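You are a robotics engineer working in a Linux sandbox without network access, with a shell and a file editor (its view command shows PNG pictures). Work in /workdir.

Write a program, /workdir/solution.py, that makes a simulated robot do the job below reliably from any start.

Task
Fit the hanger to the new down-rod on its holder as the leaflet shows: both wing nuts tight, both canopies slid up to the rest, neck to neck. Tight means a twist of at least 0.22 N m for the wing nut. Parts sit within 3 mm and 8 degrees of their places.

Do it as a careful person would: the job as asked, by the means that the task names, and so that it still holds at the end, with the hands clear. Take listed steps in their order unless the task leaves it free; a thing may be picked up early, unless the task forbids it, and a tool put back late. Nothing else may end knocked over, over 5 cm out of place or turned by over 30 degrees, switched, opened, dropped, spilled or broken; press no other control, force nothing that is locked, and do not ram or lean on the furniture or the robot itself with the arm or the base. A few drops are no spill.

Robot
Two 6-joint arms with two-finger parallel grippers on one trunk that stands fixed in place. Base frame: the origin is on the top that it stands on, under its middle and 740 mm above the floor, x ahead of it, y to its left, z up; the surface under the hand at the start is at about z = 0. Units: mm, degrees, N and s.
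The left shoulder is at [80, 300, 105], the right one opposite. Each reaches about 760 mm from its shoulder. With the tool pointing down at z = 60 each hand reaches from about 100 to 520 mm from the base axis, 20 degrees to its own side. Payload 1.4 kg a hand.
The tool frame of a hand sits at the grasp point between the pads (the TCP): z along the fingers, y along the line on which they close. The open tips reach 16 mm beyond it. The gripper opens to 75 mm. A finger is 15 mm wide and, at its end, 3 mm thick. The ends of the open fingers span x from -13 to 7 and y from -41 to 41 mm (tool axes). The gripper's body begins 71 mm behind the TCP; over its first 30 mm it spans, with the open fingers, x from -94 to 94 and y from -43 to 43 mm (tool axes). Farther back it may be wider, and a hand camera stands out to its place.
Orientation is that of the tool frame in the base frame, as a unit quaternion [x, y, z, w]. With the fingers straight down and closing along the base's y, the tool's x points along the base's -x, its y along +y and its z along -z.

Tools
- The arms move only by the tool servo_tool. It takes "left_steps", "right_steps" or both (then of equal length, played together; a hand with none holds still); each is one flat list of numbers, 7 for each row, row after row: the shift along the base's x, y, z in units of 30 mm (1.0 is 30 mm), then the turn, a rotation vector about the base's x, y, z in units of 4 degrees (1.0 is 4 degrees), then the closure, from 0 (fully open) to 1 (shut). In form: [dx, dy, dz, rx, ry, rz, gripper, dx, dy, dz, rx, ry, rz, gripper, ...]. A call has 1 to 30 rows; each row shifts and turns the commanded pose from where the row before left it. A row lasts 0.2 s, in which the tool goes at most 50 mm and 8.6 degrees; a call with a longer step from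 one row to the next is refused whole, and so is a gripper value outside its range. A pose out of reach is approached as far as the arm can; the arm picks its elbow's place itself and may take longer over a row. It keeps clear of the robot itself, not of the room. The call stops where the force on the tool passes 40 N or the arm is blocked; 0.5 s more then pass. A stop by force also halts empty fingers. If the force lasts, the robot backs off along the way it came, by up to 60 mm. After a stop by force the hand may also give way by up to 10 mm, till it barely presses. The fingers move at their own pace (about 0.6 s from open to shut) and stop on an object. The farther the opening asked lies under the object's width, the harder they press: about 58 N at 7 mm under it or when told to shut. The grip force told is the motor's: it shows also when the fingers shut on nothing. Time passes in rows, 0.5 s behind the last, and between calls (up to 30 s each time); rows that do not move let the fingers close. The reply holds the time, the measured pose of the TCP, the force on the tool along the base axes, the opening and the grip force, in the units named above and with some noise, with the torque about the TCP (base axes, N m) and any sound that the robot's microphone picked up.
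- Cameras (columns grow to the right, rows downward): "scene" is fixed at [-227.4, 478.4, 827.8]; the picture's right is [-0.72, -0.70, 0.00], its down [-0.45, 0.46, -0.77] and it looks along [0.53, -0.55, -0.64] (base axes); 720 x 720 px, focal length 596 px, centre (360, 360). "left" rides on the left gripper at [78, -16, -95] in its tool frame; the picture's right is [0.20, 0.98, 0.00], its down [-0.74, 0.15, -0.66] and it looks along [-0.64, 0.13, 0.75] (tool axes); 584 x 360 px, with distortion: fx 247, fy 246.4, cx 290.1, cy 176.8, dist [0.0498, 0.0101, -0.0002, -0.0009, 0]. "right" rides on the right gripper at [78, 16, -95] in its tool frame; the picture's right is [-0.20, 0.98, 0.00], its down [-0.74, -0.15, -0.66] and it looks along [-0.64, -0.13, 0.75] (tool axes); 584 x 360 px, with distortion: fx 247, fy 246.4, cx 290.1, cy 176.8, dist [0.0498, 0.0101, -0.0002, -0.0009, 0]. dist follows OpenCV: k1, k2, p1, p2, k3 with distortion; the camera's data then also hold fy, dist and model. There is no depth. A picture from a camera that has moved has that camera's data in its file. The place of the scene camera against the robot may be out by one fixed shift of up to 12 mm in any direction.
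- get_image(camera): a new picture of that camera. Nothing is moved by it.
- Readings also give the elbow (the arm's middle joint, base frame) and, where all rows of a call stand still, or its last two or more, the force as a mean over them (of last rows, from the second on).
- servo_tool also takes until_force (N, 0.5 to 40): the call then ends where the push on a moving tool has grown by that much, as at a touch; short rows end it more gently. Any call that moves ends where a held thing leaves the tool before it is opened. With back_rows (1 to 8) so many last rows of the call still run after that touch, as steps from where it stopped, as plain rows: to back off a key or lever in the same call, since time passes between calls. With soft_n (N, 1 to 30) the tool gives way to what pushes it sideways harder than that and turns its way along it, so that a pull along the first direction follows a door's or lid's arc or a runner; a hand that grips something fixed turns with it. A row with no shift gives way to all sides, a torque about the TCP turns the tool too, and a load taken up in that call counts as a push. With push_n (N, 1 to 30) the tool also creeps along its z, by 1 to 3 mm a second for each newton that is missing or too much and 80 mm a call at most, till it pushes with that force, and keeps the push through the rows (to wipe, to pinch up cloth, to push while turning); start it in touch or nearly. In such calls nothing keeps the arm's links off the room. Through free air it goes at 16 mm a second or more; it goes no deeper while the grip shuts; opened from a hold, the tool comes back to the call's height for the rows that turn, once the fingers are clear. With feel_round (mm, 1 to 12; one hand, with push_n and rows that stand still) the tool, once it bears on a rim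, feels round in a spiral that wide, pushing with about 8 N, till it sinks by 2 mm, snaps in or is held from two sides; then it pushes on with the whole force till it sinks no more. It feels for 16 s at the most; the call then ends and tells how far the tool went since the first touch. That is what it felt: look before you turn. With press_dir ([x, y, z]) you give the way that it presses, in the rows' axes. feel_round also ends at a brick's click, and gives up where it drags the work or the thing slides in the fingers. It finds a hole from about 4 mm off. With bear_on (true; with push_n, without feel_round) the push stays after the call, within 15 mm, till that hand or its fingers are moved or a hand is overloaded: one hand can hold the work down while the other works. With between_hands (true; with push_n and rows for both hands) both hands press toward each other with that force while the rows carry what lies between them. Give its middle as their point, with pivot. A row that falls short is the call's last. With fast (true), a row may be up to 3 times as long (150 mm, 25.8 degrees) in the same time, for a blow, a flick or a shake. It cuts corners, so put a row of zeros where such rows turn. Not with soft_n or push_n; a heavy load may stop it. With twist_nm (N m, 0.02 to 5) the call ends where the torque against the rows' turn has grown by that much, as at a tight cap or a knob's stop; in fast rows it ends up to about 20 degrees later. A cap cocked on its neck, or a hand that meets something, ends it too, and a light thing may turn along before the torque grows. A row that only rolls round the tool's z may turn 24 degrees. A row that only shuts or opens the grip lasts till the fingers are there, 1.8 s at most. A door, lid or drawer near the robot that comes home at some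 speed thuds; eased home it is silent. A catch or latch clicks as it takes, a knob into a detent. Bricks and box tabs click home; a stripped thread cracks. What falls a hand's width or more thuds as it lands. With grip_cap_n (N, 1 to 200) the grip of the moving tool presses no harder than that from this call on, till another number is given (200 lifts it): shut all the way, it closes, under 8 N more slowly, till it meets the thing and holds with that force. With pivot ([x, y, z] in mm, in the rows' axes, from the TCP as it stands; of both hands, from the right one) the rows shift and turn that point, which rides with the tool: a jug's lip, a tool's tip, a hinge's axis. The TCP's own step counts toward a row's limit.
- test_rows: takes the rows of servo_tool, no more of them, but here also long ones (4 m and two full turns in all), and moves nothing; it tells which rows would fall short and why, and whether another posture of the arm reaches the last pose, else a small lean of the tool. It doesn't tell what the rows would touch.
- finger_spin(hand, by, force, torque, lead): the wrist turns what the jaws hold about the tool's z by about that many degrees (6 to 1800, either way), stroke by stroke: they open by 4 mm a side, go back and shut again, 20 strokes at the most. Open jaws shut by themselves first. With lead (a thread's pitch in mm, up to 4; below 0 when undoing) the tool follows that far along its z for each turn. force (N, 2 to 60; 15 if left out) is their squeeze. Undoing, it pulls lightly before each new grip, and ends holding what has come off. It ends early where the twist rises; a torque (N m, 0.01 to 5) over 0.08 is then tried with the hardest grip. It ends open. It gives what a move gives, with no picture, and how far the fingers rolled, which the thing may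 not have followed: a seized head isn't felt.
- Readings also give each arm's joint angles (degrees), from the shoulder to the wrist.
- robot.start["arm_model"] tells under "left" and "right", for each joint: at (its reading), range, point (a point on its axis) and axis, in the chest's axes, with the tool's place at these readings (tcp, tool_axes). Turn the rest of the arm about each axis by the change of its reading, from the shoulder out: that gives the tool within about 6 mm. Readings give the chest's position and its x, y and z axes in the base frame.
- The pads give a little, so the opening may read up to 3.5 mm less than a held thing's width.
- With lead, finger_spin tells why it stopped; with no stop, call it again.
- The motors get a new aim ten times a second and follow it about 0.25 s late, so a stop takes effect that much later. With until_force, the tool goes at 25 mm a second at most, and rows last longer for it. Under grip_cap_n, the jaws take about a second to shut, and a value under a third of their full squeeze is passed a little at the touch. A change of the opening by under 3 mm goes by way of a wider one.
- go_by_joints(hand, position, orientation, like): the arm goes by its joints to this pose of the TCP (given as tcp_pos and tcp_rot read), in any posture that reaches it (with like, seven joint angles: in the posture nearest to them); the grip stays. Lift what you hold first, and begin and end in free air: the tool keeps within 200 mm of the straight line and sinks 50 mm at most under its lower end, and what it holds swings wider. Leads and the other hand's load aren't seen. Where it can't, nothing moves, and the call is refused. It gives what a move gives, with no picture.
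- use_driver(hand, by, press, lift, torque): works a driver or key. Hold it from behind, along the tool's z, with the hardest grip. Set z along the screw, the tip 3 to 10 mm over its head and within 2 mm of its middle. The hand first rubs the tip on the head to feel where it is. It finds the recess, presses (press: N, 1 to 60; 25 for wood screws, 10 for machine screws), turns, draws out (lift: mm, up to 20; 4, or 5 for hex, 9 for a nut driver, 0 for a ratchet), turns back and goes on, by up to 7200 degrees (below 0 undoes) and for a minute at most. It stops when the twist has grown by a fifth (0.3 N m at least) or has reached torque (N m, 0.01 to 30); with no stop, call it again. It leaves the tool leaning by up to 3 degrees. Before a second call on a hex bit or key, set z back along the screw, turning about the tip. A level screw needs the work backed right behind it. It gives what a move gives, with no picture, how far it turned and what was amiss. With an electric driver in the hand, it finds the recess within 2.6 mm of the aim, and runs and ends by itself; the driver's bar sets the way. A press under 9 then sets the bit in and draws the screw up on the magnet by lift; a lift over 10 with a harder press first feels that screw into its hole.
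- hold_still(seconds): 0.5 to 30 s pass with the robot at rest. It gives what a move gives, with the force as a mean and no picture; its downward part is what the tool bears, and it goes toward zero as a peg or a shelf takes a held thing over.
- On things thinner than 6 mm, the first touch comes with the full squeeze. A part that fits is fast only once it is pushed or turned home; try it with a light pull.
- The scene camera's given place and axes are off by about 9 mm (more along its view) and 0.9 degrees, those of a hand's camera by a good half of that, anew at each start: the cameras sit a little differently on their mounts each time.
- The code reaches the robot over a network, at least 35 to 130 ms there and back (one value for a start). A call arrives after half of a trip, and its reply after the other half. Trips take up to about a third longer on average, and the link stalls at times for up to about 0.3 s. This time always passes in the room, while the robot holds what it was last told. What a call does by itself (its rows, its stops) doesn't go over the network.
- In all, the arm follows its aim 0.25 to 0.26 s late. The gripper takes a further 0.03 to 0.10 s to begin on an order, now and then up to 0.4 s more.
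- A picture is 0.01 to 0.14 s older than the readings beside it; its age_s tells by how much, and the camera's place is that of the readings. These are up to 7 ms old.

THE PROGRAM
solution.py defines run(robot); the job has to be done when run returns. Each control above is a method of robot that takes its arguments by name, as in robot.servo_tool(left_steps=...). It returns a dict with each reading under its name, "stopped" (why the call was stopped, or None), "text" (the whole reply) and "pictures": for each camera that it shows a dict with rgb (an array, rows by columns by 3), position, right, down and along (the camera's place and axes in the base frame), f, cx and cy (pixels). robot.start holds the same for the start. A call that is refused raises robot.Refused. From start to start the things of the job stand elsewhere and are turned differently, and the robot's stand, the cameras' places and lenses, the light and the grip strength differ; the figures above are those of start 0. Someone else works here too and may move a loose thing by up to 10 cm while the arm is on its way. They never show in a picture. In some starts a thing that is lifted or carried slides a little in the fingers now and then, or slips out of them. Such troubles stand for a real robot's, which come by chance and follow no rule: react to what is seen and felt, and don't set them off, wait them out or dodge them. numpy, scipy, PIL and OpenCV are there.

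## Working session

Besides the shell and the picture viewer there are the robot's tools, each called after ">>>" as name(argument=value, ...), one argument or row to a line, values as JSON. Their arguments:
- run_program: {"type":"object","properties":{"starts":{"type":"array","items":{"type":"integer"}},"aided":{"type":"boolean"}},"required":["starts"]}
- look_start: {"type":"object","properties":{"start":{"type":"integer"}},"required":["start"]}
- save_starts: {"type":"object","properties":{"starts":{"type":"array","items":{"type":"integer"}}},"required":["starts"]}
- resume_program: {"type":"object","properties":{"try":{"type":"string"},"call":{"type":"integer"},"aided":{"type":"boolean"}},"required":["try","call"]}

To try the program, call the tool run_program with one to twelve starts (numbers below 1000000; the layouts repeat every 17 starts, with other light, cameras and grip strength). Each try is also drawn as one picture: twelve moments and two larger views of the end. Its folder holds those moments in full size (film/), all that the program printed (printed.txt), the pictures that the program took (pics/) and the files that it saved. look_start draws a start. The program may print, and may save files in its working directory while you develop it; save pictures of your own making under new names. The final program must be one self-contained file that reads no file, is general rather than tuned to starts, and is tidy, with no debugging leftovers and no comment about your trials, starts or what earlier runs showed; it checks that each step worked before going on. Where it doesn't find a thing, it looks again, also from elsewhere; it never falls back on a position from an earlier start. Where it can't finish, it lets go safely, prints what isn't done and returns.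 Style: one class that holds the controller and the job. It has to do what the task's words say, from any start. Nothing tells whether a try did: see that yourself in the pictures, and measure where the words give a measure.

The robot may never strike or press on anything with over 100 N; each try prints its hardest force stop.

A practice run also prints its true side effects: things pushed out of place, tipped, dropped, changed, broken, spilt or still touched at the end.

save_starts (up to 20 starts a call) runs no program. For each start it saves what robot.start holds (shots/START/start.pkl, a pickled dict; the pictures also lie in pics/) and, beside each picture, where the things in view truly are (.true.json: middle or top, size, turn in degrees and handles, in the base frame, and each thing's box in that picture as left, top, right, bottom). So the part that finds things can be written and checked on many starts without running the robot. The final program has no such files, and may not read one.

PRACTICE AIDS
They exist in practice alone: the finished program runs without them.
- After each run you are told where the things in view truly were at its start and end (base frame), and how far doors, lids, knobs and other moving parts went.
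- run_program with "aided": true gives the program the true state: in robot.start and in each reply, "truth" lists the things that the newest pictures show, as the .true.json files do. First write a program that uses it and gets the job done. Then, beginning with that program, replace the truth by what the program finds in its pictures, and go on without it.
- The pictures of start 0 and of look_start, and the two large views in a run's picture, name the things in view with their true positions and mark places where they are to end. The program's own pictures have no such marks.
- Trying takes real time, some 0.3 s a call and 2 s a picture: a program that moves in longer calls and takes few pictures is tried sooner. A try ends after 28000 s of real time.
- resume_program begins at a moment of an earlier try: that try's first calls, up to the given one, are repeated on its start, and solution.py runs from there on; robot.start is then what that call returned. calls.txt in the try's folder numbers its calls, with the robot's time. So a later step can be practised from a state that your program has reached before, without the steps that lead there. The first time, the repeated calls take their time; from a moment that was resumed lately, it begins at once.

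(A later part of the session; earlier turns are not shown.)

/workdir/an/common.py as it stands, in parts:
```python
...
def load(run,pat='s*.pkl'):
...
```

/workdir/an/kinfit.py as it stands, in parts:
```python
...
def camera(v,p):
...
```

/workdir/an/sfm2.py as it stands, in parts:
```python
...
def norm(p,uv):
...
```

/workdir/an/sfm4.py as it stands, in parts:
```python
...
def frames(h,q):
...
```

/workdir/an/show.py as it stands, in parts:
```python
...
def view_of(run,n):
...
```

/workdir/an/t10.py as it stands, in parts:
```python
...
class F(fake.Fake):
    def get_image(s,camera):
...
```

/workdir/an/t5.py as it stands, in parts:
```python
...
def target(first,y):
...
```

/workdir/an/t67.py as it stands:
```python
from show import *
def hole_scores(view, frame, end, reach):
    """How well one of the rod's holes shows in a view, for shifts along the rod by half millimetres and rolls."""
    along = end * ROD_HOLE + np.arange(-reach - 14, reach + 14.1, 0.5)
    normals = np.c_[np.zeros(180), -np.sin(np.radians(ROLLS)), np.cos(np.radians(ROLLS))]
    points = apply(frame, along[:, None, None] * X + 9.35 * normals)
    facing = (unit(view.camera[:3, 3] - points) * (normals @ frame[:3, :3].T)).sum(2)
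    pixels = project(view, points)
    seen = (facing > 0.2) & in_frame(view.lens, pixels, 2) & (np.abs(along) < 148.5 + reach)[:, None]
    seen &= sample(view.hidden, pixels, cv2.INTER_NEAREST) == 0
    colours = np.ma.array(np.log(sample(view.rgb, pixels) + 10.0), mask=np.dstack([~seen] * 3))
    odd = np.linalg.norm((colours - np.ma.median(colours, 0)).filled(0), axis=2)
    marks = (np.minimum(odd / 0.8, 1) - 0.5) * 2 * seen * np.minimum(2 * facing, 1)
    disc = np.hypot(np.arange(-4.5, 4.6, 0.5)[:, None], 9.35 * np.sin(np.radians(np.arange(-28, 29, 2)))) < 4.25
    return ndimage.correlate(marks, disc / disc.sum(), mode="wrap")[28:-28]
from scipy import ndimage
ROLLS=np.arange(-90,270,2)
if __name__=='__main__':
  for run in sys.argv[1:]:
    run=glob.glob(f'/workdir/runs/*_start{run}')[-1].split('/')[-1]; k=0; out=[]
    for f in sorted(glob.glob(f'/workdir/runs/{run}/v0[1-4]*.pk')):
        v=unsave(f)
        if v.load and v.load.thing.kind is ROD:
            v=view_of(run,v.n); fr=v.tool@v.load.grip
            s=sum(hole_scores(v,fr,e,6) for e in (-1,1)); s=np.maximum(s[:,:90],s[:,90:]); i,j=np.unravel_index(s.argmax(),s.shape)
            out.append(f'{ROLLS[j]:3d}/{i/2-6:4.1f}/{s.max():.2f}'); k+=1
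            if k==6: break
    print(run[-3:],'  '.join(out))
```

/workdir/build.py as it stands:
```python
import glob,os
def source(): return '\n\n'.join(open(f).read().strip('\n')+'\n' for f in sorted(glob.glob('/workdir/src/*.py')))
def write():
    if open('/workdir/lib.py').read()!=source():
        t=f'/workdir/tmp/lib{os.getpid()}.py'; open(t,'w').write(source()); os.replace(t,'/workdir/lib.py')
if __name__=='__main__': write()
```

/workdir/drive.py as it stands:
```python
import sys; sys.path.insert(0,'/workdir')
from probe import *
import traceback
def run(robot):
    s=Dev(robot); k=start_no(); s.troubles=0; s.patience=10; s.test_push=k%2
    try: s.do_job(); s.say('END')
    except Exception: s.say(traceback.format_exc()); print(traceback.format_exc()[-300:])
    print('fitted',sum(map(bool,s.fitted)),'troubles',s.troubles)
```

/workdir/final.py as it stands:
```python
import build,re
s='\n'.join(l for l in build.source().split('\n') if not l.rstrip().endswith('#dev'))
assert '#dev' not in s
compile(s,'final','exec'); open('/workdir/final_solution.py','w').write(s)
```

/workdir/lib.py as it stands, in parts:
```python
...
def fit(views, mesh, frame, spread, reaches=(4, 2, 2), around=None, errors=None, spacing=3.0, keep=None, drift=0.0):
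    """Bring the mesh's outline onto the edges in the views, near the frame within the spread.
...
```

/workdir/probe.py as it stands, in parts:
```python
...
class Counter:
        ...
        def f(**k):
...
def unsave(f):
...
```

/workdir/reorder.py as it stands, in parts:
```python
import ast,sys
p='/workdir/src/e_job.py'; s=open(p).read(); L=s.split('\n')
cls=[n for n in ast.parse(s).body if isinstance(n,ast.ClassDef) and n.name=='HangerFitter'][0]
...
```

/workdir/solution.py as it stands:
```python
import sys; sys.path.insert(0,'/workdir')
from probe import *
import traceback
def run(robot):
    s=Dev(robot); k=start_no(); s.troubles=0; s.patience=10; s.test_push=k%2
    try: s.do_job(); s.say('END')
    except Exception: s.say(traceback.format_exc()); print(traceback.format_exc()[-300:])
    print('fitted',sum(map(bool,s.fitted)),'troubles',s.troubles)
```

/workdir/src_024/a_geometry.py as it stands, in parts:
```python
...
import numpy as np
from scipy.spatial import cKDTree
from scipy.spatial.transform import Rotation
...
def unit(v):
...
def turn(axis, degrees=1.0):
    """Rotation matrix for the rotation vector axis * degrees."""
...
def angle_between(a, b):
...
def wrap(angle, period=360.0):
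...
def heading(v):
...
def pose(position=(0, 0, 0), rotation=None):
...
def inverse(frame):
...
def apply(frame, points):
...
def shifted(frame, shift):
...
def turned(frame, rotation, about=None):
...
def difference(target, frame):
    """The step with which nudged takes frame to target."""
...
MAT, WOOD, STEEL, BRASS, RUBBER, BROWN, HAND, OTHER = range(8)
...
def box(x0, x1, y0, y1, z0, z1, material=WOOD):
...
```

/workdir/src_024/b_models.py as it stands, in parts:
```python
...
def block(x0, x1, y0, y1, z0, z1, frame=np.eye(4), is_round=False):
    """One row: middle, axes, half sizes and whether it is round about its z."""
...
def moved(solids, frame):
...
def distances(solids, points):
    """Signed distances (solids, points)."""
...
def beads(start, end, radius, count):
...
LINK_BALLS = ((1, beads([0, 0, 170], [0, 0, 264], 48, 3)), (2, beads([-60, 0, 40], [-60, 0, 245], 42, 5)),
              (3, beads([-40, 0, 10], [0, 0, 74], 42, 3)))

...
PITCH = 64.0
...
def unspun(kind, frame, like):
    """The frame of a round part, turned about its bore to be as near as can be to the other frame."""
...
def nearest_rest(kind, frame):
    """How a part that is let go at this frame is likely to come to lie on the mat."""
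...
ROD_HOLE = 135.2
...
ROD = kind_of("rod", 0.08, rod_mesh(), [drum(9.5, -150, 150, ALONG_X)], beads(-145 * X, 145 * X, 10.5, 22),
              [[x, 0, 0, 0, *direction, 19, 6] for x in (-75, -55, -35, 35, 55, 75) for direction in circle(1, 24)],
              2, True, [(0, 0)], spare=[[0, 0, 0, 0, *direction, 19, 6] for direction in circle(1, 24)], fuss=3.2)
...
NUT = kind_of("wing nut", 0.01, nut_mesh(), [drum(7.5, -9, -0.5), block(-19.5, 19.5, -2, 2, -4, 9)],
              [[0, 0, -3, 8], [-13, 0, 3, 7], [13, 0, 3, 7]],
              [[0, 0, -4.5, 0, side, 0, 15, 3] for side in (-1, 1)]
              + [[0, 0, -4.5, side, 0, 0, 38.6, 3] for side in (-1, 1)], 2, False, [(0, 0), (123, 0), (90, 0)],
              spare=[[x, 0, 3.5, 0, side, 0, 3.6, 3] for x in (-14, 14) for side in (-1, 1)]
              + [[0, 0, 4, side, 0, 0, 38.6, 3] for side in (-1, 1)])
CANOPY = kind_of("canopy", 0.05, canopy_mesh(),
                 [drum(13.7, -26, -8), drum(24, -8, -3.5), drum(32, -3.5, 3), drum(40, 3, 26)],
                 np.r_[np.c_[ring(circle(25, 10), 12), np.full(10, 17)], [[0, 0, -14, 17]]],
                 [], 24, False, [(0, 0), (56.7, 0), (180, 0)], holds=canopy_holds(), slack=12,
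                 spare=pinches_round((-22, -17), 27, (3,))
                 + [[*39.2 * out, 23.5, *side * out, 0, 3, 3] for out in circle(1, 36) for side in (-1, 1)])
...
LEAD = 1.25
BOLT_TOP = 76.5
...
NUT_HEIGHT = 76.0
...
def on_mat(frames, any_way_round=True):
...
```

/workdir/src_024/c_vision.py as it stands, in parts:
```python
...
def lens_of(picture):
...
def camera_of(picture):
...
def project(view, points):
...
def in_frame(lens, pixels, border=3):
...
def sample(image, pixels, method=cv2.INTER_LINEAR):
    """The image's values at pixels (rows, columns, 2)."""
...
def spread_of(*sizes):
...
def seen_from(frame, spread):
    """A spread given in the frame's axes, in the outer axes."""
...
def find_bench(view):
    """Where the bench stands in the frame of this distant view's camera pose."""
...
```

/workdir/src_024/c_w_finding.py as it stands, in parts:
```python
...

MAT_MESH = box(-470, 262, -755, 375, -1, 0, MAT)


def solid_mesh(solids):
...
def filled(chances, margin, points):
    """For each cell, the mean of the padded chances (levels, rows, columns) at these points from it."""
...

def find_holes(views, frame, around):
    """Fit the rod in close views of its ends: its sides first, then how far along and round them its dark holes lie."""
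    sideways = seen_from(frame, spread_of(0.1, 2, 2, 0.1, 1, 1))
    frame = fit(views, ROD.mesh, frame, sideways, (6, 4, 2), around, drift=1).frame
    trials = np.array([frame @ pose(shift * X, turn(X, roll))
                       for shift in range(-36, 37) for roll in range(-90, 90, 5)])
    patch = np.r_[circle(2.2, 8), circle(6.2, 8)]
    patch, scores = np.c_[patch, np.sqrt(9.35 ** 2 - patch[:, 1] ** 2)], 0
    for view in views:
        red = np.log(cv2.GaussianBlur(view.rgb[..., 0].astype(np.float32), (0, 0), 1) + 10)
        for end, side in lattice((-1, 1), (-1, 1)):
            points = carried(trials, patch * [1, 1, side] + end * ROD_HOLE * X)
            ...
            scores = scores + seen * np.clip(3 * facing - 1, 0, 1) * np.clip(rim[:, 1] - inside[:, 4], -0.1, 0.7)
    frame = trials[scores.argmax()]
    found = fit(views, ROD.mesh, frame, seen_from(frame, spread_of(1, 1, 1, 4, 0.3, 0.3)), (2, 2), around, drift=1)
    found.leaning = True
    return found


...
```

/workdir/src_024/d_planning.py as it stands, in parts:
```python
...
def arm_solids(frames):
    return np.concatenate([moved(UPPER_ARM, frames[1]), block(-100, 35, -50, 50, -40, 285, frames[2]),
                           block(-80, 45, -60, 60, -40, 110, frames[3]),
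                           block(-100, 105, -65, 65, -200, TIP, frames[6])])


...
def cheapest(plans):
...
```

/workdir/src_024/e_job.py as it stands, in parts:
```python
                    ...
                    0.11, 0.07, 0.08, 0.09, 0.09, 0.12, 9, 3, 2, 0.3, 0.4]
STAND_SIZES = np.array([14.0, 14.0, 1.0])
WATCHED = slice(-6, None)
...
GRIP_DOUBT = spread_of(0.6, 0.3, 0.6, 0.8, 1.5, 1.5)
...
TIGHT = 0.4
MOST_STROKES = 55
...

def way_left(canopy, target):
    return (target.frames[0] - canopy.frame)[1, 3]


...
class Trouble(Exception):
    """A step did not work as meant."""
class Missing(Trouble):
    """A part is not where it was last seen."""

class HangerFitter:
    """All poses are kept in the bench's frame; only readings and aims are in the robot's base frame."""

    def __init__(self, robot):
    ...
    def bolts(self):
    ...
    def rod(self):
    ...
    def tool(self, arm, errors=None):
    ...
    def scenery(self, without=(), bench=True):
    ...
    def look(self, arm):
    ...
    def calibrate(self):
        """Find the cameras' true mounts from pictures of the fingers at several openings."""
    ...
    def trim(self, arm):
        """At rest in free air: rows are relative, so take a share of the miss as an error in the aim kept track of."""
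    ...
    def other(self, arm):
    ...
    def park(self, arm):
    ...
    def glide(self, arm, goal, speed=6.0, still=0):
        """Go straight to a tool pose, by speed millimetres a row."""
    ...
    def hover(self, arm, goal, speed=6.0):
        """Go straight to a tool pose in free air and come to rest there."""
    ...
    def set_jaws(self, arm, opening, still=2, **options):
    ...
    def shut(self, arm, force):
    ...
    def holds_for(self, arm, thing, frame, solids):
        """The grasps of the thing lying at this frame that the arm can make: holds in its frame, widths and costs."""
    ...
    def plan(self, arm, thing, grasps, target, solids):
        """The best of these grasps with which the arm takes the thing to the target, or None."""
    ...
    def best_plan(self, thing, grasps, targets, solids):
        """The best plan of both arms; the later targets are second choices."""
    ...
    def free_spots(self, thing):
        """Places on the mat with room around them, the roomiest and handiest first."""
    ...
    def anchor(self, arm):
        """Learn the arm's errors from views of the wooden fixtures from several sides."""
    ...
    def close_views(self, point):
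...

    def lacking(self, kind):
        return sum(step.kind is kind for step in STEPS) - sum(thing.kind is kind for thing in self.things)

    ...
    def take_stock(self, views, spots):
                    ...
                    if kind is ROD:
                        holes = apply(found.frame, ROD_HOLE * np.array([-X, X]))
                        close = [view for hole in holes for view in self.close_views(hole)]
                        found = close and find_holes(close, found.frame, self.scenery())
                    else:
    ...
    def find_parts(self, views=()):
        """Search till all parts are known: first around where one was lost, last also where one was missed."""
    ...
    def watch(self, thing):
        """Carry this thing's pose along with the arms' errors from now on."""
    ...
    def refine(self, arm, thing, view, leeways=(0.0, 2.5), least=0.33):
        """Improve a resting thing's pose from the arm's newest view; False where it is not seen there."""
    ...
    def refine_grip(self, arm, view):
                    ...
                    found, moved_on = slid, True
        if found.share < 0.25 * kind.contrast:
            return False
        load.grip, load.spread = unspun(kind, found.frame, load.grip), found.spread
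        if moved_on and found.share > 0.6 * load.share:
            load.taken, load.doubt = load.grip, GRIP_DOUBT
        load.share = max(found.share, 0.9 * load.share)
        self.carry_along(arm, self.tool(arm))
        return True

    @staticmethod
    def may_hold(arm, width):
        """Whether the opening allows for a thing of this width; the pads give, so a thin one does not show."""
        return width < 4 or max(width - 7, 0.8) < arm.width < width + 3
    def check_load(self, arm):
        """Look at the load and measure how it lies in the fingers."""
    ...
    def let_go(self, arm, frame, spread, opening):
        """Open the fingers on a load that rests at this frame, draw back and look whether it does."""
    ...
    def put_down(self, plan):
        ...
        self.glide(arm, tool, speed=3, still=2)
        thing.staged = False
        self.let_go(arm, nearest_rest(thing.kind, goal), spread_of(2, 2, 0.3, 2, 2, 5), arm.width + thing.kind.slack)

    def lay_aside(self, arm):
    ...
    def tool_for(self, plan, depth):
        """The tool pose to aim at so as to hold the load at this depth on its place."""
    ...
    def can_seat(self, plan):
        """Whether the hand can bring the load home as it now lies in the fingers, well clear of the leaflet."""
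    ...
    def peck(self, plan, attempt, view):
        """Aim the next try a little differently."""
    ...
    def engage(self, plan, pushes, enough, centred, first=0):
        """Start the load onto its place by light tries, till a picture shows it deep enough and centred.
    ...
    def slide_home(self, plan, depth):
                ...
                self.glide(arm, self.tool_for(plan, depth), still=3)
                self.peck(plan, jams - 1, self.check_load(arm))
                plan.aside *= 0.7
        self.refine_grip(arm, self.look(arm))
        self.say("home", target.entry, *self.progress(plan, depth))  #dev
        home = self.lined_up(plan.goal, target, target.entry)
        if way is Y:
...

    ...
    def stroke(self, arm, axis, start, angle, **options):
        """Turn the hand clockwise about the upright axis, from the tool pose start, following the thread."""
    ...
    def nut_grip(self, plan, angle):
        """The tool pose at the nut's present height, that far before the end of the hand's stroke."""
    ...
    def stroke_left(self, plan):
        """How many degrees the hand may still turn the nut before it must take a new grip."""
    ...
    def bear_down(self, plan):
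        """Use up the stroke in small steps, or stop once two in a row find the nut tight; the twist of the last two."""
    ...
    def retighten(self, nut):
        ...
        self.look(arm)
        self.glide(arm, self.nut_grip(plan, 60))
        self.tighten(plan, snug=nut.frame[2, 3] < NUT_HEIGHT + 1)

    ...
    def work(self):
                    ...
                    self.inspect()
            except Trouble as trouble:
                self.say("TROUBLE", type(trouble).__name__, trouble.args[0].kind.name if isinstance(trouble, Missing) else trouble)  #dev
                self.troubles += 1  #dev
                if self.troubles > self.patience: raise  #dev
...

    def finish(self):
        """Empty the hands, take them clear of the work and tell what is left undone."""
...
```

```bash
cd /workdir && python - <<'E'
import re
def sub(f,a,b,n=1):
    s=open(f).read(); assert s.count(a)>=1,(f,a); open(f,'w').write(s.replace(a,b,n))
sub('src/a_geometry.py','from scipy.spatial import cKDTree','from scipy.ndimage import correlate\nfrom scipy.spatial import cKDTree')
sub('src/c_w_finding.py','MAT_MESH = box(-470, 262, -755, 375, -1, 0, MAT)\n','MAT_MESH = box(-470, 262, -755, 375, -1, 0, MAT)\nROLLS = np.arange(-90, 270, 2)\n')
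sub('src/c_w_finding.py','def find_holes(views','''def hole_scores(view, frame, end, reach):
    """How well one of the rod's holes shows in a view, for shifts along the rod by half millimetres and for rolls."""
    along = end * ROD_HOLE + np.arange(-reach - 14, reach + 14.1, 0.5)
    normals = np.c_[0 * ROLLS, -np.sin(np.radians(ROLLS)), np.cos(np.radians(ROLLS))]
    points = apply(frame, along[:, None, None] * X + 9.35 * normals)
    facing = (unit(view.camera[:3, 3] - points) * (normals @ frame[:3, :3].T)).sum(2)
    pixels = project(view, points)
    seen = (facing > 0.2) & in_frame(view.lens, pixels, 2) & (np.abs(along) < 148.5 + reach)[:, None]
    seen &= sample(view.hidden, pixels, cv2.INTER_NEAREST) == 0
    colours = np.ma.array(np.log(sample(view.rgb, pixels) + 10.0), mask=np.dstack([~seen] * 3))
    odd = np.linalg.norm((colours - np.ma.median(colours, 0)).filled(0), axis=2)
    marks = (np.minimum(odd / 0.4, 2) - 1) * seen * np.minimum(2 * facing, 1)
    disc = np.hypot(np.arange(-4.5, 4.6, 0.5)[:, None], 9.35 * np.sin(np.radians(np.arange(-28, 29, 2)))) < 4.25
    return correlate(marks, disc / disc.sum(), mode="wrap")[28:-28]


def rolled_to_holes(views, frame, reach=6):
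    """The rod's frame, slid and rolled to where its cross holes are; unchanged unless they clearly show elsewhere."""
    scores = sum(hole_scores(view, frame, end, reach) for view in views for end in (-1, 1))
    scores = np.maximum(scores[:, :90], scores[:, 90:])
    along, roll = np.unravel_index(scores.argmax(), scores.shape)
    if scores.max() < 0.35 or abs(ROLLS[roll]) < 4:
        return frame
    return frame @ pose((along / 2 - reach) * X, turn(X, ROLLS[roll]))


def find_holes(views''')
sub('src/c_w_finding.py','''    frame = trials[scores.argmax()]
    found = fit(views, ROD.mesh, frame, seen_from(frame, spread_of(1, 1, 1, 4, 0.3, 0.3)), (2, 2), around, drift=1)
    found.leaning = True
''','''    frame = trials[scores.argmax()]
    found = fit(views, ROD.mesh, frame, seen_from(frame, spread_of(1, 1, 1, 4, 0.3, 0.3)), (2, 2), around, drift=1)
    found.frame, found.leaning = rolled_to_holes(views, found.frame), True
''')
sub('src/b_models.py','''              (3, beads([-40, 0, 10], [0, 0, 74], 42, 3)))''','''              (3, np.r_[beads([-40, 0, 10], [0, 0, 74], 42, 3), beads([-45, 0, 74], [-70, 0, 74], 34, 2)]))''')
sub('src/b_models.py','block(-80, 45, -60, 60, -40, 110, frames[3])','block(-105, 45, -60, 60, -40, 110, frames[3])')
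sub('src/e_job.py','STAND_SIZES = np.array([14.0, 14.0, 1.0])','STAND_SIZES = np.array([18.0, 18.0, 1.0])')
sub('src/e_job.py','''        if found.share < 0.25 * kind.contrast:
            return False
        load.grip, load.spread = unspun(kind, found.frame, load.grip), found.spread
        if moved_on and found.share > 0.6 * load.share:
            load.taken, load.doubt = load.grip, GRIP_DOUBT
''','''        if found.share < 0.25 * kind.contrast:
            return False
        load.grip, load.spread = unspun(kind, found.frame, load.grip), found.spread
        if moved_on and found.share > 0.6 * load.share:
            load.taken, load.doubt = load.grip, GRIP_DOUBT
        if kind is ROD and not is_pierced(self.tool(arm) @ load.grip):
            close.hidden = view.hidden
            rolled = rolled_to_holes([close], load.grip)
            if rolled is not load.grip:
                self.say("ROLLED", difference(inverse(load.grip) @ rolled, np.eye(4)))  #dev
                load.taken = load.grip = rolled
''')
sub('src/e_job.py','''def way_left(canopy''','''def is_pierced(rod_frame):
    """Whether the inner bolt sticks out of the rod's hole, so that the hole cannot be seen."""
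    return distances(moved(ROD.solids, rod_frame), np.array([[0, -PITCH, BOLT_TOP - 19]])).min() < 1


def way_left(canopy''')
sub('src/e_job.py','''                        holes = apply(found.frame, ROD_HOLE * np.array([-X, X]))
                        close = [view for hole in holes for view in self.close_views(hole)]
''','''                        close = self.views_of_holes(found.frame)
''')
sub('src/e_job.py','''    def lacking(self, kind):''','''    def views_of_holes(self, rod_frame):
        return [view for hole in apply(rod_frame, ROD_HOLE * np.array([-X, X])) for view in self.close_views(hole)]

    def lacking(self, kind):''')
sub('src/e_job.py','''        thing.staged = False
        self.let_go(arm, nearest_rest(thing.kind, goal), spread_of(2, 2, 0.3, 2, 2, 5), arm.width + thing.kind.slack)
''','''        thing.staged, opening = False, arm.width + thing.kind.slack
        if thing.kind is ROD:
            self.set_jaws(arm, arm.width + 5.5, still=4)
        self.let_go(arm, nearest_rest(thing.kind, goal), spread_of(2, 2, 0.3, 2, 2, 5), opening)
        if thing.kind is ROD:
            self.measure_roll(thing)

    def measure_roll(self, rod):
        """The rod may roll when it is let go, so see where its holes have got to."""
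        self.watch(None)
        close = self.views_of_holes(rod.frame)
        found = close and find_holes(close, rod.frame, self.scenery([rod]))
        if not found or found.share < 0.4:
            raise Missing(rod)
        self.say("roll", difference(found.frame, rod.frame), found.share, angle_between(found.frame[:3, 2], Z))  #dev
        rod.frame, rod.spread = found.frame, seen_from(found.frame, spread_of(1.5, 1.5, 1.5, 3, 0.5, 0.8))
''')
sub('src/e_job.py','''                self.peck(plan, jams - 1, self.check_load(arm))
                plan.aside *= 0.7
''','''                self.peck(plan, jams - 1, self.check_load(arm))
                plan.aside *= 0.7
                if way is not Y and not self.can_seat(plan):
                    raise Trouble(f"the {thing.kind.name} has turned in the fingers")
''')
E
python setm.py <<'E'
    def staging_plan(self, thing, grasps, targets, solids, limit):
        """A plan to lay the thing down where it can be taken anew for the targets, at a cost under the limit."""
        kind, best = thing.kind, None
        rest = kind.rests[kind is CANOPY]
        for spot in self.free_spots(thing)[:8]:
            for yaw in range(0, 1 if kind.turns > 2 and kind is not CANOPY else 360, 30):
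                frame = pose(spot, turn(Z, yaw)) @ rest
                if distances(solids["left"], apply(frame, kind.corners[::5])).min() < 8:
                    continue
                anew = {hand: self.holds_for(arm, thing, frame, solids[hand]) for hand, arm in self.arms.items()}
                second = self.best_plan(thing, anew, targets, solids)
                if second and second.cost < min(limit, best.cost if best else np.inf):
                    first = self.best_plan(thing, grasps, [on_mat([frame])], solids)
                    if first and first.cost < max(limit, 9):
                        first.cost = 0.4 * first.cost + second.cost
                        best = cheapest([best, first])
            if best and best.cost < kind.fuss:
                break
        return best

    def find_stand(self):
        """Where the robot stands at the bench, roughly, from the scene camera; arms that hide the bench are parked."""
        best = 0
        for arm in (None, *self.arms.values()):
            with suppress(Trouble):
                if arm:
                    self.park(arm)
            picture = self.robot.get_image(camera="scene")["pictures"]["scene"]
            found = find_bench(Record(rgb=picture["rgb"], lens=lens_of(picture), camera=camera_of(picture),
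                                      hidden=None, fields={}))
            self.say("scene", found.share, inverse(found.frame)[:2, 3])  #dev
            if found.share > best:
                best, stand = found.share, inverse(found.frame)
                self.errors[:3] = *stand[:2, 3], heading(stand[:3, 0])
            if best > 0.35:
                break

    def get_ready(self):
        """Learn where the robot, its cameras and the parts are."""
        self.calibrate()
        self.find_stand()
        views = []
        for arm in list(self.arms.values())[::-1]:
            self.park(self.other(arm))
            views += self.anchor(arm)
        self.find_parts(views)

    def start_nut(self, plan):
        """Set the nut on its bolt's end and give it a first turn under a light push; undo that if it sits askew."""
        arm, nut, sweep, attempt = plan.arm, plan.thing, plan.target.sweep, -1
        for _ in range(7):
            attempt = self.engage(plan, (3,), (0.6, 0.3), 3.0, attempt + 1)
            plan.axis = apply(self.bolts[plan.target.bolts[0]].frame, 21 * Z)
            self.stroke(arm, plan.axis, self.tool_for(plan, 3), sweep, still=2, twist_nm=0.3)
            self.check_load(arm)
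            offset, yaw = apply(nut.frame, -8.7 * Z) - plan.axis, heading(nut.frame[:3, 0])
            self.say("started", offset)  #dev
            if offset[2] < -1.3 and np.linalg.norm(offset[:2]) < 3.5:
                plan.last_yaw, plan.frictions = heading(plan.goal[:3, 0]) - sweep, [0.1]
                arm.load, nut.plan, plan.hold = None, plan, shifted(plan.hold, 0.7 * Z)
                nut.frame = pose((*plan.axis[:2], min(nut.frame[2, 3], BOLT_TOP + 7.5)), turn(Z, yaw))
                return
            self.stroke(arm, plan.axis, self.tool(arm), -wrap(heading(plan.goal[:3, 0]) - yaw) - 2)
            with suppress(Trouble):
                self.stroke(arm, plan.axis, self.tool(arm), -10)
            self.hover(arm, shifted(self.tool(arm), 15 * Z), speed=4)
        raise Trouble("the wing nut does not take its thread")

    def regrip(self, plan, least):
        """Open, swing back clear of the strap and take the nut anew; how far it can then be turned."""
        arm, nut = plan.arm, plan.thing

        def room():
            return least + (heading(nut.frame[:3, 0]) - plan.last_yaw - least) % 90

        self.set_jaws(arm, 50)
        now, lift = self.stroke_left(plan), np.clip(NUT_HEIGHT + 4 - nut.frame[2, 3], 0, 4)
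        if self.stroke(arm, plan.axis, shifted(self.nut_grip(plan, now), lift * Z), now - room() - 2, still=2):
            self.trim(arm)
        nut.spread = spread_of(0.4, 0.4, 0.4, 1, 1, 8)
        self.watch(nut)
        seen = self.refine(arm, nut, self.look(arm), leeways=(0.0, 1.0), least=0.4)
        angle = room()
        self.say("nut", plan.strokes, seen, nut.frame[:3, 3], angle)  #dev
        if lift > 1 or abs(angle - self.stroke_left(plan)) > 4:
            self.glide(arm, self.nut_grip(plan, angle), still=1)
        self.say("offgrip", difference(self.tool(arm), self.nut_grip(plan, self.stroke_left(plan))))  #dev
        if np.linalg.norm((self.tool(arm) - self.nut_grip(plan, self.stroke_left(plan)))[:3, 3]) > 5:
            raise Trouble("the hand is held off the wing nut")
        self.shut(arm, NUT.force)
        if arm.width < 10:
            raise Trouble("the wing nut was missed") if seen else Missing(nut)
        return angle

    def tighten(self, plan, snug=False):
        """Turn the nut by quarter turns, held in turn by its hub and its wings' ends, till the twist is reached."""
        arm, nut = plan.arm, plan.thing
        while plan.strokes < MOST_STROKES:
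            plan.strokes += 1
            angle, height = self.regrip(plan, min(plan.target.sweep - 90, 45)), nut.frame[2, 3]
            push = (height > NUT_HEIGHT + 6.5) * min(0.8 + plan.strokes / 5, 3)
            start = shifted(self.nut_grip(plan, angle), -push * Z)
            if not snug and self.stroke(arm, plan.axis, start, angle, twist_nm=0.22):
                plan.frictions.append(self.reply[arm.name + "_torque"][2])
            twist = self.bear_down(plan)
            angle -= self.stroke_left(plan)
            nut.frame = shifted(turned(nut.frame, turn(Z, -angle)), -LEAD * angle / 360 * Z)
            snug = twist > 0.13
            if twist > TIGHT:
                self.set_jaws(arm, 50)
                self.watch(None)
                self.hover(arm, shifted(self.tool(arm), 35 * Z), speed=8)
                if height > NUT_HEIGHT + 2.5:
                    raise Trouble("the wing nut binds on its thread")
                return
        raise Trouble("the wing nut does not come tight")
E
python build.py && grep -n "def regrip\|def tighten\|def start_nut\|def nut_grip\|def bear_down\|def stroke_left" src/e_job.py; grep -h "twist" runs/024_start85[1248]/log.txt | awk '{print int($7)}' | sort -n | uniq -c | tr '\n' ' '
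```

```text
new regrip
1249:    def start_nut(self, plan):
1270:    def regrip(self, plan, least):
1296:    def nut_grip(self, plan, angle):
1300:    def stroke_left(self, plan):
1304:    def bear_down(self, plan):
1316:    def tighten(self, plan, snug=False):
      5 12      33 13      19 14      30 37       3 38 Traceback (most recent call last):
  File "<stdin>", line 41, in <module>
  File "<stdin>", line 3, in sub
AssertionError: ('src/b_models.py', 'block(-80, 45, -60, 60, -40, 110, frames[3])')
```

```bash
cd /workdir && grep -n "block(-80, 45" src/*.py; python - <<'E'
import re
def sub(f,a,b,n=1):
    s=open(f).read(); assert s.count(a)>=1,(f,a); open(f,'w').write(s.replace(a,b,n))
sub('src/d_planning.py','block(-80, 45, -60, 60, -40, 110, frames[3])','block(-105, 45, -60, 60, -40, 110, frames[3])')
sub('src/e_job.py','STAND_SIZES = np.array([14.0, 14.0, 1.0])','STAND_SIZES = np.array([18.0, 18.0, 1.0])')
sub('src/e_job.py','''        if found.share < 0.25 * kind.contrast:
            return False
        load.grip, load.spread = unspun(kind, found.frame, load.grip), found.spread
        if moved_on and found.share > 0.6 * load.share:
            load.taken, load.doubt = load.grip, GRIP_DOUBT
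''','''        if found.share < 0.25 * kind.contrast:
            return False
        load.grip, load.spread = unspun(kind, found.frame, load.grip), found.spread
        if moved_on and found.share > 0.6 * load.share:
            load.taken, load.doubt = load.grip, GRIP_DOUBT
        if kind is ROD and not is_pierced(self.tool(arm) @ load.grip):
            close.hidden = view.hidden
            rolled = rolled_to_holes([close], load.grip)
            if rolled is not load.grip:
                self.say("ROLLED", difference(inverse(load.grip) @ rolled, np.eye(4)))  #dev
                load.taken = load.grip = rolled
''')
sub('src/e_job.py','''def way_left(canopy''','''def is_pierced(rod_frame):
    """Whether the inner bolt sticks out of the rod's hole, so that the hole cannot be seen."""
    return distances(moved(ROD.solids, rod_frame), np.array([[0, -PITCH, BOLT_TOP - 19]])).min() < 1


def way_left(canopy''')
sub('src/e_job.py','''                        holes = apply(found.frame, ROD_HOLE * np.array([-X, X]))
                        close = [view for hole in holes for view in self.close_views(hole)]
''','''                        close = self.views_of_holes(found.frame)
''')
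sub('src/e_job.py','''    def lacking(self, kind):''','''    def views_of_holes(self, rod_frame):
        return [view for hole in apply(rod_frame, ROD_HOLE * np.array([-X, X])) for view in self.close_views(hole)]

    def lacking(self, kind):''')
sub('src/e_job.py','''        thing.staged = False
        self.let_go(arm, nearest_rest(thing.kind, goal), spread_of(2, 2, 0.3, 2, 2, 5), arm.width + thing.kind.slack)
''','''        thing.staged, opening = False, arm.width + thing.kind.slack
        if thing.kind is ROD:
            self.set_jaws(arm, arm.width + 5.5, still=4)
        self.let_go(arm, nearest_rest(thing.kind, goal), spread_of(2, 2, 0.3, 2, 2, 5), opening)
        if thing.kind is ROD:
            self.measure_roll(thing)

    def measure_roll(self, rod):
        """The rod may roll when it is let go, so see where its holes have got to."""
        self.watch(None)
        close = self.views_of_holes(rod.frame)
        found = close and find_holes(close, rod.frame, self.scenery([rod]))
        if not found or found.share < 0.4:
            raise Missing(rod)
        self.say("roll", difference(found.frame, rod.frame), found.share, angle_between(found.frame[:3, 2], Z))  #dev
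        rod.frame, rod.spread = found.frame, seen_from(found.frame, spread_of(1.5, 1.5, 1.5, 3, 0.5, 0.8))
''')
sub('src/e_job.py','''                self.peck(plan, jams - 1, self.check_load(arm))
                plan.aside *= 0.7
''','''                self.peck(plan, jams - 1, self.check_load(arm))
                plan.aside *= 0.7
                if way is not Y and not self.can_seat(plan):
                    raise Trouble(f"the {thing.kind.name} has turned in the fingers")
''')
sub('src/e_job.py','''        self.glide(arm, self.nut_grip(plan, 60))
''','''        self.glide(arm, shifted(self.nut_grip(plan, 60), 4 * Z))
''')
sub('src/e_job.py','''            except Trouble as trouble:
                self.say("TROUBLE", type(trouble).__name__, trouble.args[0].kind.name if isinstance(trouble, Missing) else trouble)  #dev
''','''            except SETBACKS as trouble:
                self.say("TROUBLE", type(trouble).__name__, trouble.args[0].kind.name if isinstance(trouble, Missing) else trouble)  #dev
                if not isinstance(trouble, Trouble): self.say(__import__("traceback").format_exc())  #dev
''')
sub('src/e_job.py','''class HangerFitter:''','''# A fit or a plan that finds no answer is tried anew like any other step.
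SETBACKS = (Trouble, ValueError, LookupError, ArithmeticError)


class HangerFitter:''')
sub('src/e_job.py','''        except Trouble as trouble:
            print("Stopped:", trouble)''','''        except SETBACKS as trouble:
            if not isinstance(trouble, Trouble): self.say(__import__("traceback").format_exc())  #dev
            print("Stopped:", trouble)''')
s=open('src/e_job.py').read()
i=s.index('    def finish(self)'); s=s[:i]+s[i:].replace('suppress(Trouble)','suppress(*SETBACKS)')
# move regrip before tighten
a=s.index('    def regrip'); b=s.index('    def nut_grip'); blk=s[a:b]; s=s[:a]+s[b:]; s=s.replace('    def tighten',blk+'    def tighten')
open('src/e_job.py','w').write(s)
E
python build.py && cd an && python t70.py 853:019 516:019 686:018 694:019
```

```text
src/d_planning.py:42:                           block(-80, 45, -60, 60, -40, 110, frames[3]),
```

View /workdir/tmp/a.png

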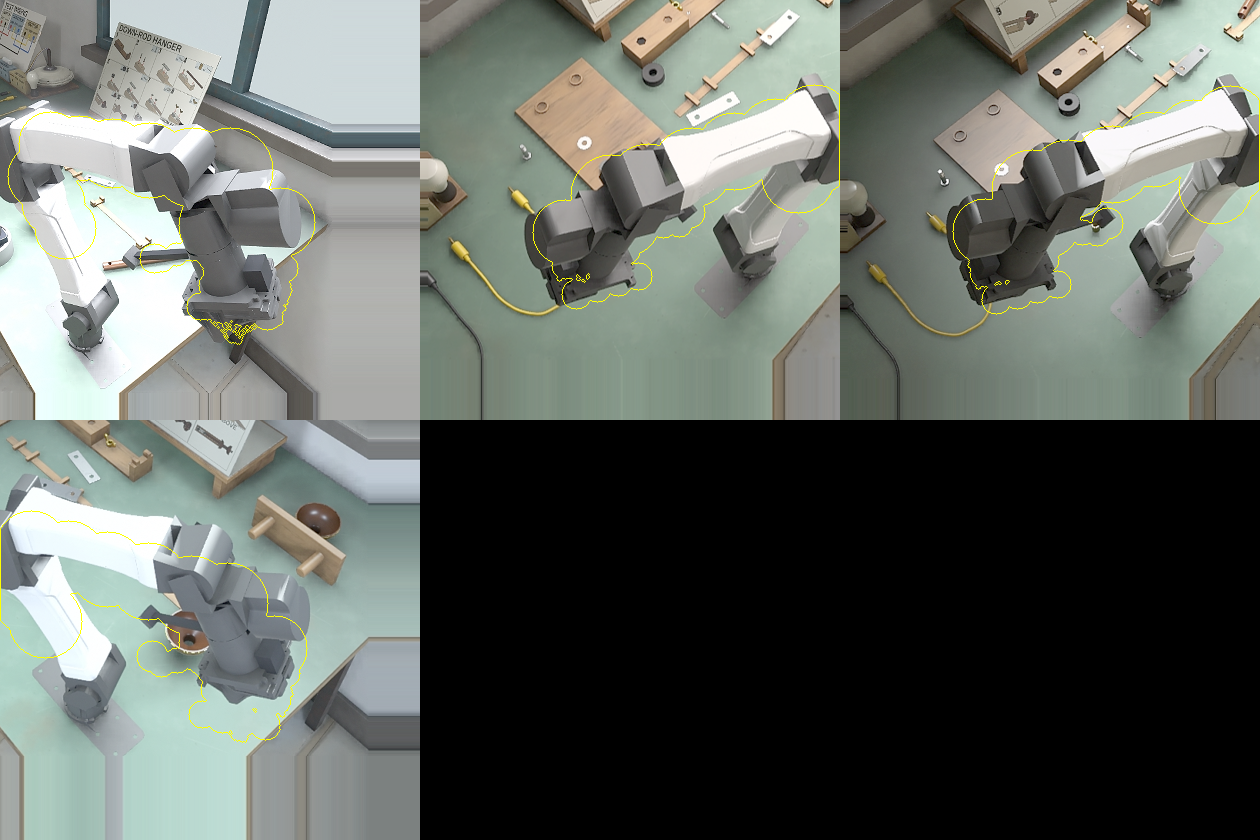

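```bash
cd /workdir/an && (timeout 560 python plantest.py 0 1 2 3 4 5 6 7 8 > ../tmp/p1.txt 2>&1 &  timeout 560 python plantest.py 9 10 11 12 13 14 15 16 > ../tmp/p2.txt 2>&1; wait); cat ../tmp/p1.txt ../tmp/p2.txt | cut -c1-330
```

```text
0 bolt l4.7>[AWK w7.8/16.8 tilt12 lean-3 lead0.0 left0]|bush l2.2>|WAY nopy r0.5> 20.3
1  nut l0.4>[AWK w38.6/47.6 tilt33 lean1 lead0.3 left0]|nopy r1.8>(8s) 19.9
2 bolt l5.1|bush l2.1>|WAY nopy r0.4>|SHOVE r-2.2 way[-1. -0.  0.] z[ 0. -0. -1.] at[-135.6 -153.5   22. ]| nut r15.8>(64s)[AWK w38.6/47.6 tilt11 lean-2 lead0.3 left70]| nut l4.0>(51s)[AWK w38.6/47.6 tilt36 lean0 lead0.0 left20]|nopy r5.3 137.1
3 rod r2.6>| nut l0.6>[AWK w3.6/12.6 tilt30 lean-6 lead0.0 left0]| nut l4.5|nopy r1.7>|nopy r2.2>[AWK w3.0/15.0 tilt37 lean36 lead0.0 left58] 18.1
4 bolt l4.2|trap l4.9|nopy r3.7> 10.1
5 WAY nopy r1.2>|WAY reel l0.6> 12.7
6 WAY nopy r1.1>|WAY  nut l1.2>[AWK w3.6/12.6 tilt32 lean7 lead0.0 left0]|rod r1.0>|nopy l2.2> 22.8
7 bolt r4.2|WAY nopy r1.7>|reel r4.1|nopy r1.4>|nopy r4.7>|nopy r4.4* 15.2
8 WAY nopy r1.9>| nut l4.6 14.8
9  nut l0.1>[AWK w38.6/47.6 tilt27 lean-5 lead0.0 left0]|nopy r1.7>|nopy r11.8>[AWK w3.0/25.0 tilt35 lean-15 lead0.3 left56] 20.9
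10 WAY nopy r1.3>| nut r0.2>[AWK w3.6/12.6 tilt39 lean-2 lead0.0 left0]|nopy r4.6>|nopy r4.4* 21.1
11 bolt l4.2|WAY nopy r0.4>| nut l4.8>(12s) 27.0
12 reel l1.1>[AWK w40.0/49.0 tilt45 lean-8 lead0.3 left0]| nut l7.0*|nopy r1.4> 13.8
13 WAY nopy r2.1>|nopy r2.1>|nopy l1.5> 23.4
14 bolt l4.3|nopy r3.2>|nopy r4.1 12.5
15 bolt l5.1|WAY nopy r0.4>|reel l0.7>[AWK w40.0/49.0 tilt44 lean-2 lead0.3 left0]|SHOVE r-2.1 way[ 0.93 -0.36  0.  ] z[-0.  0. -1.] at[-150.79  -27.44   22.  ]| nut l2.8>| nut l3.1> 33.1
16 rod r1.1>|nopy r3.2>|nopy r0.4> 17.0
```

```bash
cd /workdir/an && (timeout 560 python t62.py 0 1 2 3 4 5 6 7 8 > ../tmp/p1.txt 2>&1 &  timeout 560 python t62.py 9 10 11 12 13 14 15 16 > ../tmp/p2.txt 2>&1; wait); cat ../tmp/p1.txt ../tmp/p2.txt | cut -c1-200; grep -h "PLAN rod" ../runs/024_*/log.txt | cut -c1-120
```

```text
0 rod at [-210. -233.   10.] yaw81 direct r c0.3 hole[59. -0. 19.] tilt15 J[ 14.  32.  81.  63. -15. 105.] 1
1 rod at [ -53. -392.   10.] yaw75 direct l c0.8 hole[59.  2. 10.] tilt17 J[-26.  27.  89.  54. -13.  64.] 0
2 rod at [-106. -465.   10.] yaw93 direct r c0.3 hole[58.  2.  1.] tilt15 J[  8.  17. 102.  47.   2.  98.] 0
3 rod at [-148. -574.   10.] yaw154 direct l c3.8 hole[ 40.  -0. -31.] tilt38 J[-5. 30. 84. 63. 38. 84.]
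     staged r c2.6 at [ -60. -560.   10.] yaw120 then l c2.6 hole[ 45.  -0. -25.] tilt30 J[-8. 30. 82. 64. 30. 81.] 5
4 rod at [-308. -301.   10.] yaw117 direct l c1.2 hole[59.  2. 19.] tilt21 J[-29.  31.  85.  59. -20.  60.] 0
5 rod at [-285. -308.   10.] yaw114 direct l c1.6 hole[ 49.  -0. -19.] tilt22 J[-24.  36.  71.  64.  21.  64.] 0
6 rod at [-107. -503.    9.] yaw105 direct l c5.2 hole[ 41.   2. -31.] tilt40 J[-27.  23.  97.  29.  27.  60.]
     staged r c1.0 at [-280. -120.   10.] yaw-120 then l c1.0 hole[55.  2. -6.] tilt17 J[-38.  37.  72.  56.  -3.  53.] 5
7 rod at [-279. -390.   10.] yaw62 direct r c0.7 hole[58.  2.  1.] tilt15 J[-23.  23.  93.  50.  -6.  67.] 0
8 rod at [-305. -285.   10.] yaw85 direct l c1.0 hole[55.  2. -6.] tilt17 J[-33.  30.  83.  51.  -1.  58.] 0
9 rod at [-312. -214.   10.] yaw76 direct l c1.5 hole[ 52.  -0. -13.] tilt15 J[-14.  32.  77.  68.  15.  75.] 0
10 rod at [-297. -365.   10.] yaw121 direct r c0.3 hole[58.  0.  1.] tilt0 J[-16.  22.  93.  66.   0.  74.] 0
11 rod at [-192. -261.    9.] yaw174 direct r c1.4 hole[58. -0. 27.] tilt22 J[ 18.  34.  82.  58. -21. 110.] 0
12 rod at [-114. -353.   10.] yaw16 direct r c1.8 hole[59. -0. 17.] tilt14 J[ 21.  36.  76.  64. -13. 112.] 0
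13 rod at [-267. -366.    9.] yaw123 direct l c1.3 hole[55.  2. -6.] tilt17 J[-20.  20.  97.  47.   2.  71.] 0
14 rod at [-319. -250.    9.] yaw86 direct l c1.7 hole[ 49.  -0. -19.] tilt22 J[-24.  36.  71.  64.  20.  64.] 0
15 rod at [-220. -409.   10.] yaw0 direct r c0.3 hole[59.  2. 10.] tilt17 J[  4.  17. 103.  45.  -7.  94.] 0
16 rod at [-285. -375.   11.] yaw161 direct r c5.1 hole[-59.  -2.  35.] tilt33 J[ 44.  43.  64.  43. -12. -47.]
     staged r c1.1 at [-280. -240.   10.] yaw-90 then l c1.1 hole[55.  2. -6.] tilt17 J[-33.  30.  83.  51.  -1.  58.] 3
#280 t647 c208 PLAN rod left 0.46 33.5 False 19.0 [0. 0. 1.] [   0.  -199.2   52.5] 0
#267 t557 c114 PLAN rod right 0.11 33.5 False 19.0 [0. 0. 1.] [   0.  -199.2   52.5] 0
#215 t414 c92 PLAN rod left 2.88 33.5 False 19.0 [0. 0. 1.] [   0.  -199.2   52.5] 0
#280 t589 c133 PLAN rod left 1.74 33.5 False 19.0 [0. 0. 1.] [   0.  -199.2   52.5] 0
#258 t541 c145 PLAN rod right 4.05 0.0 False 19.0 [0. 0. 1.] [-260.   -540.      9.65] 0
#274 t584 c149 PLAN rod left 3.94 33.5 False 19.0 [0. 0. 1.] [   0.  -199.2   52.5] 0
#334 t680 c175 PLAN rod right 4.16 0.0 False 19.0 [0. 0. 1.] [-260.   -540.      9.65] 0
#351 t724 c178 PLAN rod left 4.41 33.5 False 19.0 [0. 0. 1.] [   0.  -199.2   52.5] 0
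#394 t794 c198 PLAN rod right 4.16 0.0 False 19.0 [0. 0. 1.] [-260.   -540.      9.65] 0
#411 t839 c202 PLAN rod left 4.16 33.5 False 19.0 [0. 0. 1.] [   0.  -199.2   52.5] 0
#473 t931 c222 PLAN rod right 4.15 0.0 False 19.0 [0. 0. 1.] [-260.   -540.      9.65] 0
#490 t972 c224 PLAN rod left 3.99 33.5 False 19.0 [0. 0. 1.] [   0.  -199.2   52.5] 0
#533 t1037 c231 PLAN rod left 1.43 33.5 False 19.0 [0. 0. 1.] [   0.  -199.2   52.5] 0
#620 t1156 c247 PLAN rod left 1.46 33.5 False 19.0 [0. 0. 1.] [   0.  -199.2   52.5] 0
#754 t1360 c291 PLAN rod right 8.55 33.5 False 19.0 [0. 0. 1.] [   0.  -199.2   52.5] 0
#194 t369 c80 PLAN rod left 0.9 33.5 False 19.0 [0. 0. 1.] [   0.  -199.2   52.5] 0
#208 t439 c92 PLAN rod right 0.85 33.5 False 19.0 [0. 0. 1.] [   0.  -199.2   52.5] 0
#222 t446 c109 PLAN rod left 1.29 33.5 False 19.0 [0. 0. 1.] [   0.  -199.2   52.5] 0
#225 t458 c110 PLAN rod left 1.65 33.5 False 19.0 [0. 0. 1.] [   0.  -199.2   52.5] 0
#228 t454 c107 PLAN rod left 2.04 33.5 False 19.0 [0. 0. 1.] [   0.  -199.2   52.5] 0
#222 t465 c99 PLAN rod right 1.1 33.5 False 19.0 [0. 0. 1.] [   0.  -199.2   52.5] 0
#195 t420 c96 PLAN rod right 0.79 0.0 False 19.0 [0. 0. 1.] [-280.   -240.      9.65] 0
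#213 t464 c99 PLAN rod left 1.7 33.5 False 19.0 [0. 0. 1.] [   0.  -199.2   52.5] 0
```

```bash
cd /workdir/an && sed -n 1,30p show.py | cut -c1-220; cat > t71.py <<'E'
from show import *
for run in sorted(glob.glob('/workdir/runs/02[34]_start*')):
    name=run.split('/')[-1]; L=open(run+'/log.txt').read().splitlines()
    i=[k for k,l in enumerate(L) if 'doubtful rod' in l]; j=[k for k,l in enumerate(L) if 'found rod' in l]
    if not j: continue
    for jj in j[:2]:
      ii=max(k for k in i if k<jj)
      ns=[int(l.split()[0][1:]) for l in L[ii:jj] if ' look ' in l]
      vs=[view_of(name,n) for n in ns]
      nxt=[f for f in sorted(glob.glob(run+'/v*.pk')) if int(f[-7:-3])>ns[-1]][0]
      rod=[t for t in unsave(nxt).things if t.kind is ROD]
      if not rod: continue
      fr=rod[0].frame; t0=time.time()
      s=sum(hole_scores(v,fr,e,6) for v in vs for e in (-1,1)); s=np.maximum(s[:,:90],s[:,90:]); a,b=np.unravel_index(s.argmax(),s.shape)
      new=rolled_to_holes(vs,fr)
      tr=[t['tilt'] for t in json.load(open(run+'/truth.json')) if t['name']=='new down-rod'][:1]
      print(name,len(vs),'roll was %.0f'%np.degrees(np.arcsin(fr[2,1])),'now %.0f'%np.degrees(np.arcsin(new[2,1])),'d',ROLLS[b],a/2-6,'score %.2f'%s.max(),'true',tr,'%.1fs'%(time.time()-t0))
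E
python t71.py
```

```text
# usage: show.py run n1 n2 ... [r=half size mm] [full]   (overlay of load / nearest thing)
from common import *
from probe import unsave,origin
def view_of(run,n):
    v=unsave(f'/workdir/runs/{run}/v{int(n):04d}.pk'); v.rgb=cv2.imdecode(v.jpg,1); v.fields={}; c=v.camera; v.camera=inverse(v.tool)@c; v.hidden=gripper_mask(v,np.eye(4),v.width); v.camera=c; return v
def tile(run,n,r=30,size=300,full=False,overlay=True,at=None):
    v=view_of(run,n); v.hidden=None; F=placed(finger_mesh(v.width),v.tool); S=joined(BENCH_MESH,F)
    near=[t for t in v.things if np.linalg.norm(t.frame[:3,3]-v.tool[:3,3])<(400 if full else 100)+t.kind.radius]
    sp=3 if full else 2; P=joined(*[placed(t.kind.mesh,t.frame) for t in near]) if near else None
    L=[outline(v,P,np.eye(4),S,spacing=sp) if P else None,outline(v,F,np.eye(4),P,spacing=sp+1),None,outline(v,BENCH_MESH,np.eye(4),joined(F,P) if P else F,spacing=sp+1)] if overlay else []
    if full: im=draw(v,L,size/584,gamma=.8)
    else: im=zoom(v,np.array(at,float) if at is not None else apply(v.tool,[0,0,18]),r,L,size=size,gamma=.8)
    cv2.putText(im,str(n),(3,14),0,.5,(0,0,255),1); return im
if __name__=='__main__':
    o=dict(a.split('=') for a in sys.argv[1:] if '=' in a); ims=[]; full='full' in sys.argv
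    for a in sys.argv[1:]:
        if 'start' in a: run=a
        elif a.isdigit():
            for ov in ((0,1) if 'both' in sys.argv else (not 'plain' in sys.argv,)): ims.append(tile(run,a,float(o.get('r',30)),int(o.get('s',700 if full else 340)),full,ov,eval(o.get('at','None'))))
    cv2.imwrite('/workdir/tmp/a.png',grid(ims,int(o.get('c',2 if full else 4))))
023_start680 4 roll was 0 now 0 d 0 0.0 score 3.82 true [0] 0.3s
023_start682 4 roll was -0 now -0 d 0 0.0 score 2.07 true [0] 0.3s
023_start683 4 roll was -0 now -0 d 0 0.5 score 3.35 true [0] 0.3s
023_start684 4 roll was -1 now -1 d -2 0.0 score 3.42 true [0] 0.3s
023_start686 4 roll was -0 now -0 d 2 0.5 score 3.24 true [0] 0.3s
023_start686 4 roll was 40 now 48 d 8 0.0 score 2.31 true [0] 0.3s
023_start687 4 roll was 6 now -0 d -6 0.5 score 2.86 true [2] 0.3s
023_start688 4 roll was -0 now -0 d 0 0.0 score 3.53 true [0] 0.3s
023_start689 4 roll was 0 now 0 d 0 0.0 score 3.54 true [0] 0.3s
023_start690 4 roll was 10 now 2 d -8 0.5 score 3.17 true [2] 0.3s
023_start691 4 roll was 3 now 3 d -2 0.0 score 3.27 true [0] 0.3s
023_start694 4 roll was -3 now -3 d 0 0.5 score 3.33 true [0] 0.3s
023_start696 4 roll was -0 now -0 d 0 0.5 score 3.47 true [1] 0.3s
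024_start851 4 roll was -0 now -0 d 0 0.0 score 3.62 true [0] 0.3s
024_start852 4 roll was 10 now 0 d -10 0.0 score 3.68 true [2] 0.3s
024_start854 4 roll was -9 now -1 d 8 0.0 score 3.66 true [0] 0.3s
024_start855 4 roll was -0 now -0 d 0 -0.5 score 3.30 true [0] 0.3s
024_start856 4 roll was -2 now -2 d 0 0.0 score 2.95 true [0] 0.3s
024_start856 4 roll was -47 now -51 d -4 2.0 score 1.16 true [0] 0.3s
024_start859 4 roll was 9 now 1 d -8 0.5 score 3.74 true [0] 0.4s
024_start862 4 roll was 0 now 0 d 0 0.0 score 3.37 true [1] 0.3s
024_start863 4 roll was -0 now -0 d 0 0.0 score 3.72 true [0] 0.3s
024_start864 4 roll was 1 now 1 d 0 0.0 score 3.93 true [0] 0.4s
024_start865 4 roll was -0 now -0 d 0 0.0 score 3.31 true [1] 0.3s
024_start866 4 roll was -1 now -1 d 0 -0.5 score 3.18 true [1] 0.3s
```

```bash
cd /workdir && sed -i 's/s.test_push=k%2/s.test_push=0/' drive.py && cp drive.py solution.py && python build.py && python final.py && python chk.py final_solution.py | tail -8; rm -rf src_025; cp -r src src_025; df -h /workdir | tail -1
```

```text
unused local pads in grasps_of
unused local symmetries in plan
unused local rest in rescue_plan
unused globals {'on_thread', 'run'}
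self? set()
unused methods {'__init__'}
rec? {'found.append', 'grasps.values'}
long lines []
/dev/vda        252G   11G   71G  13% /
```

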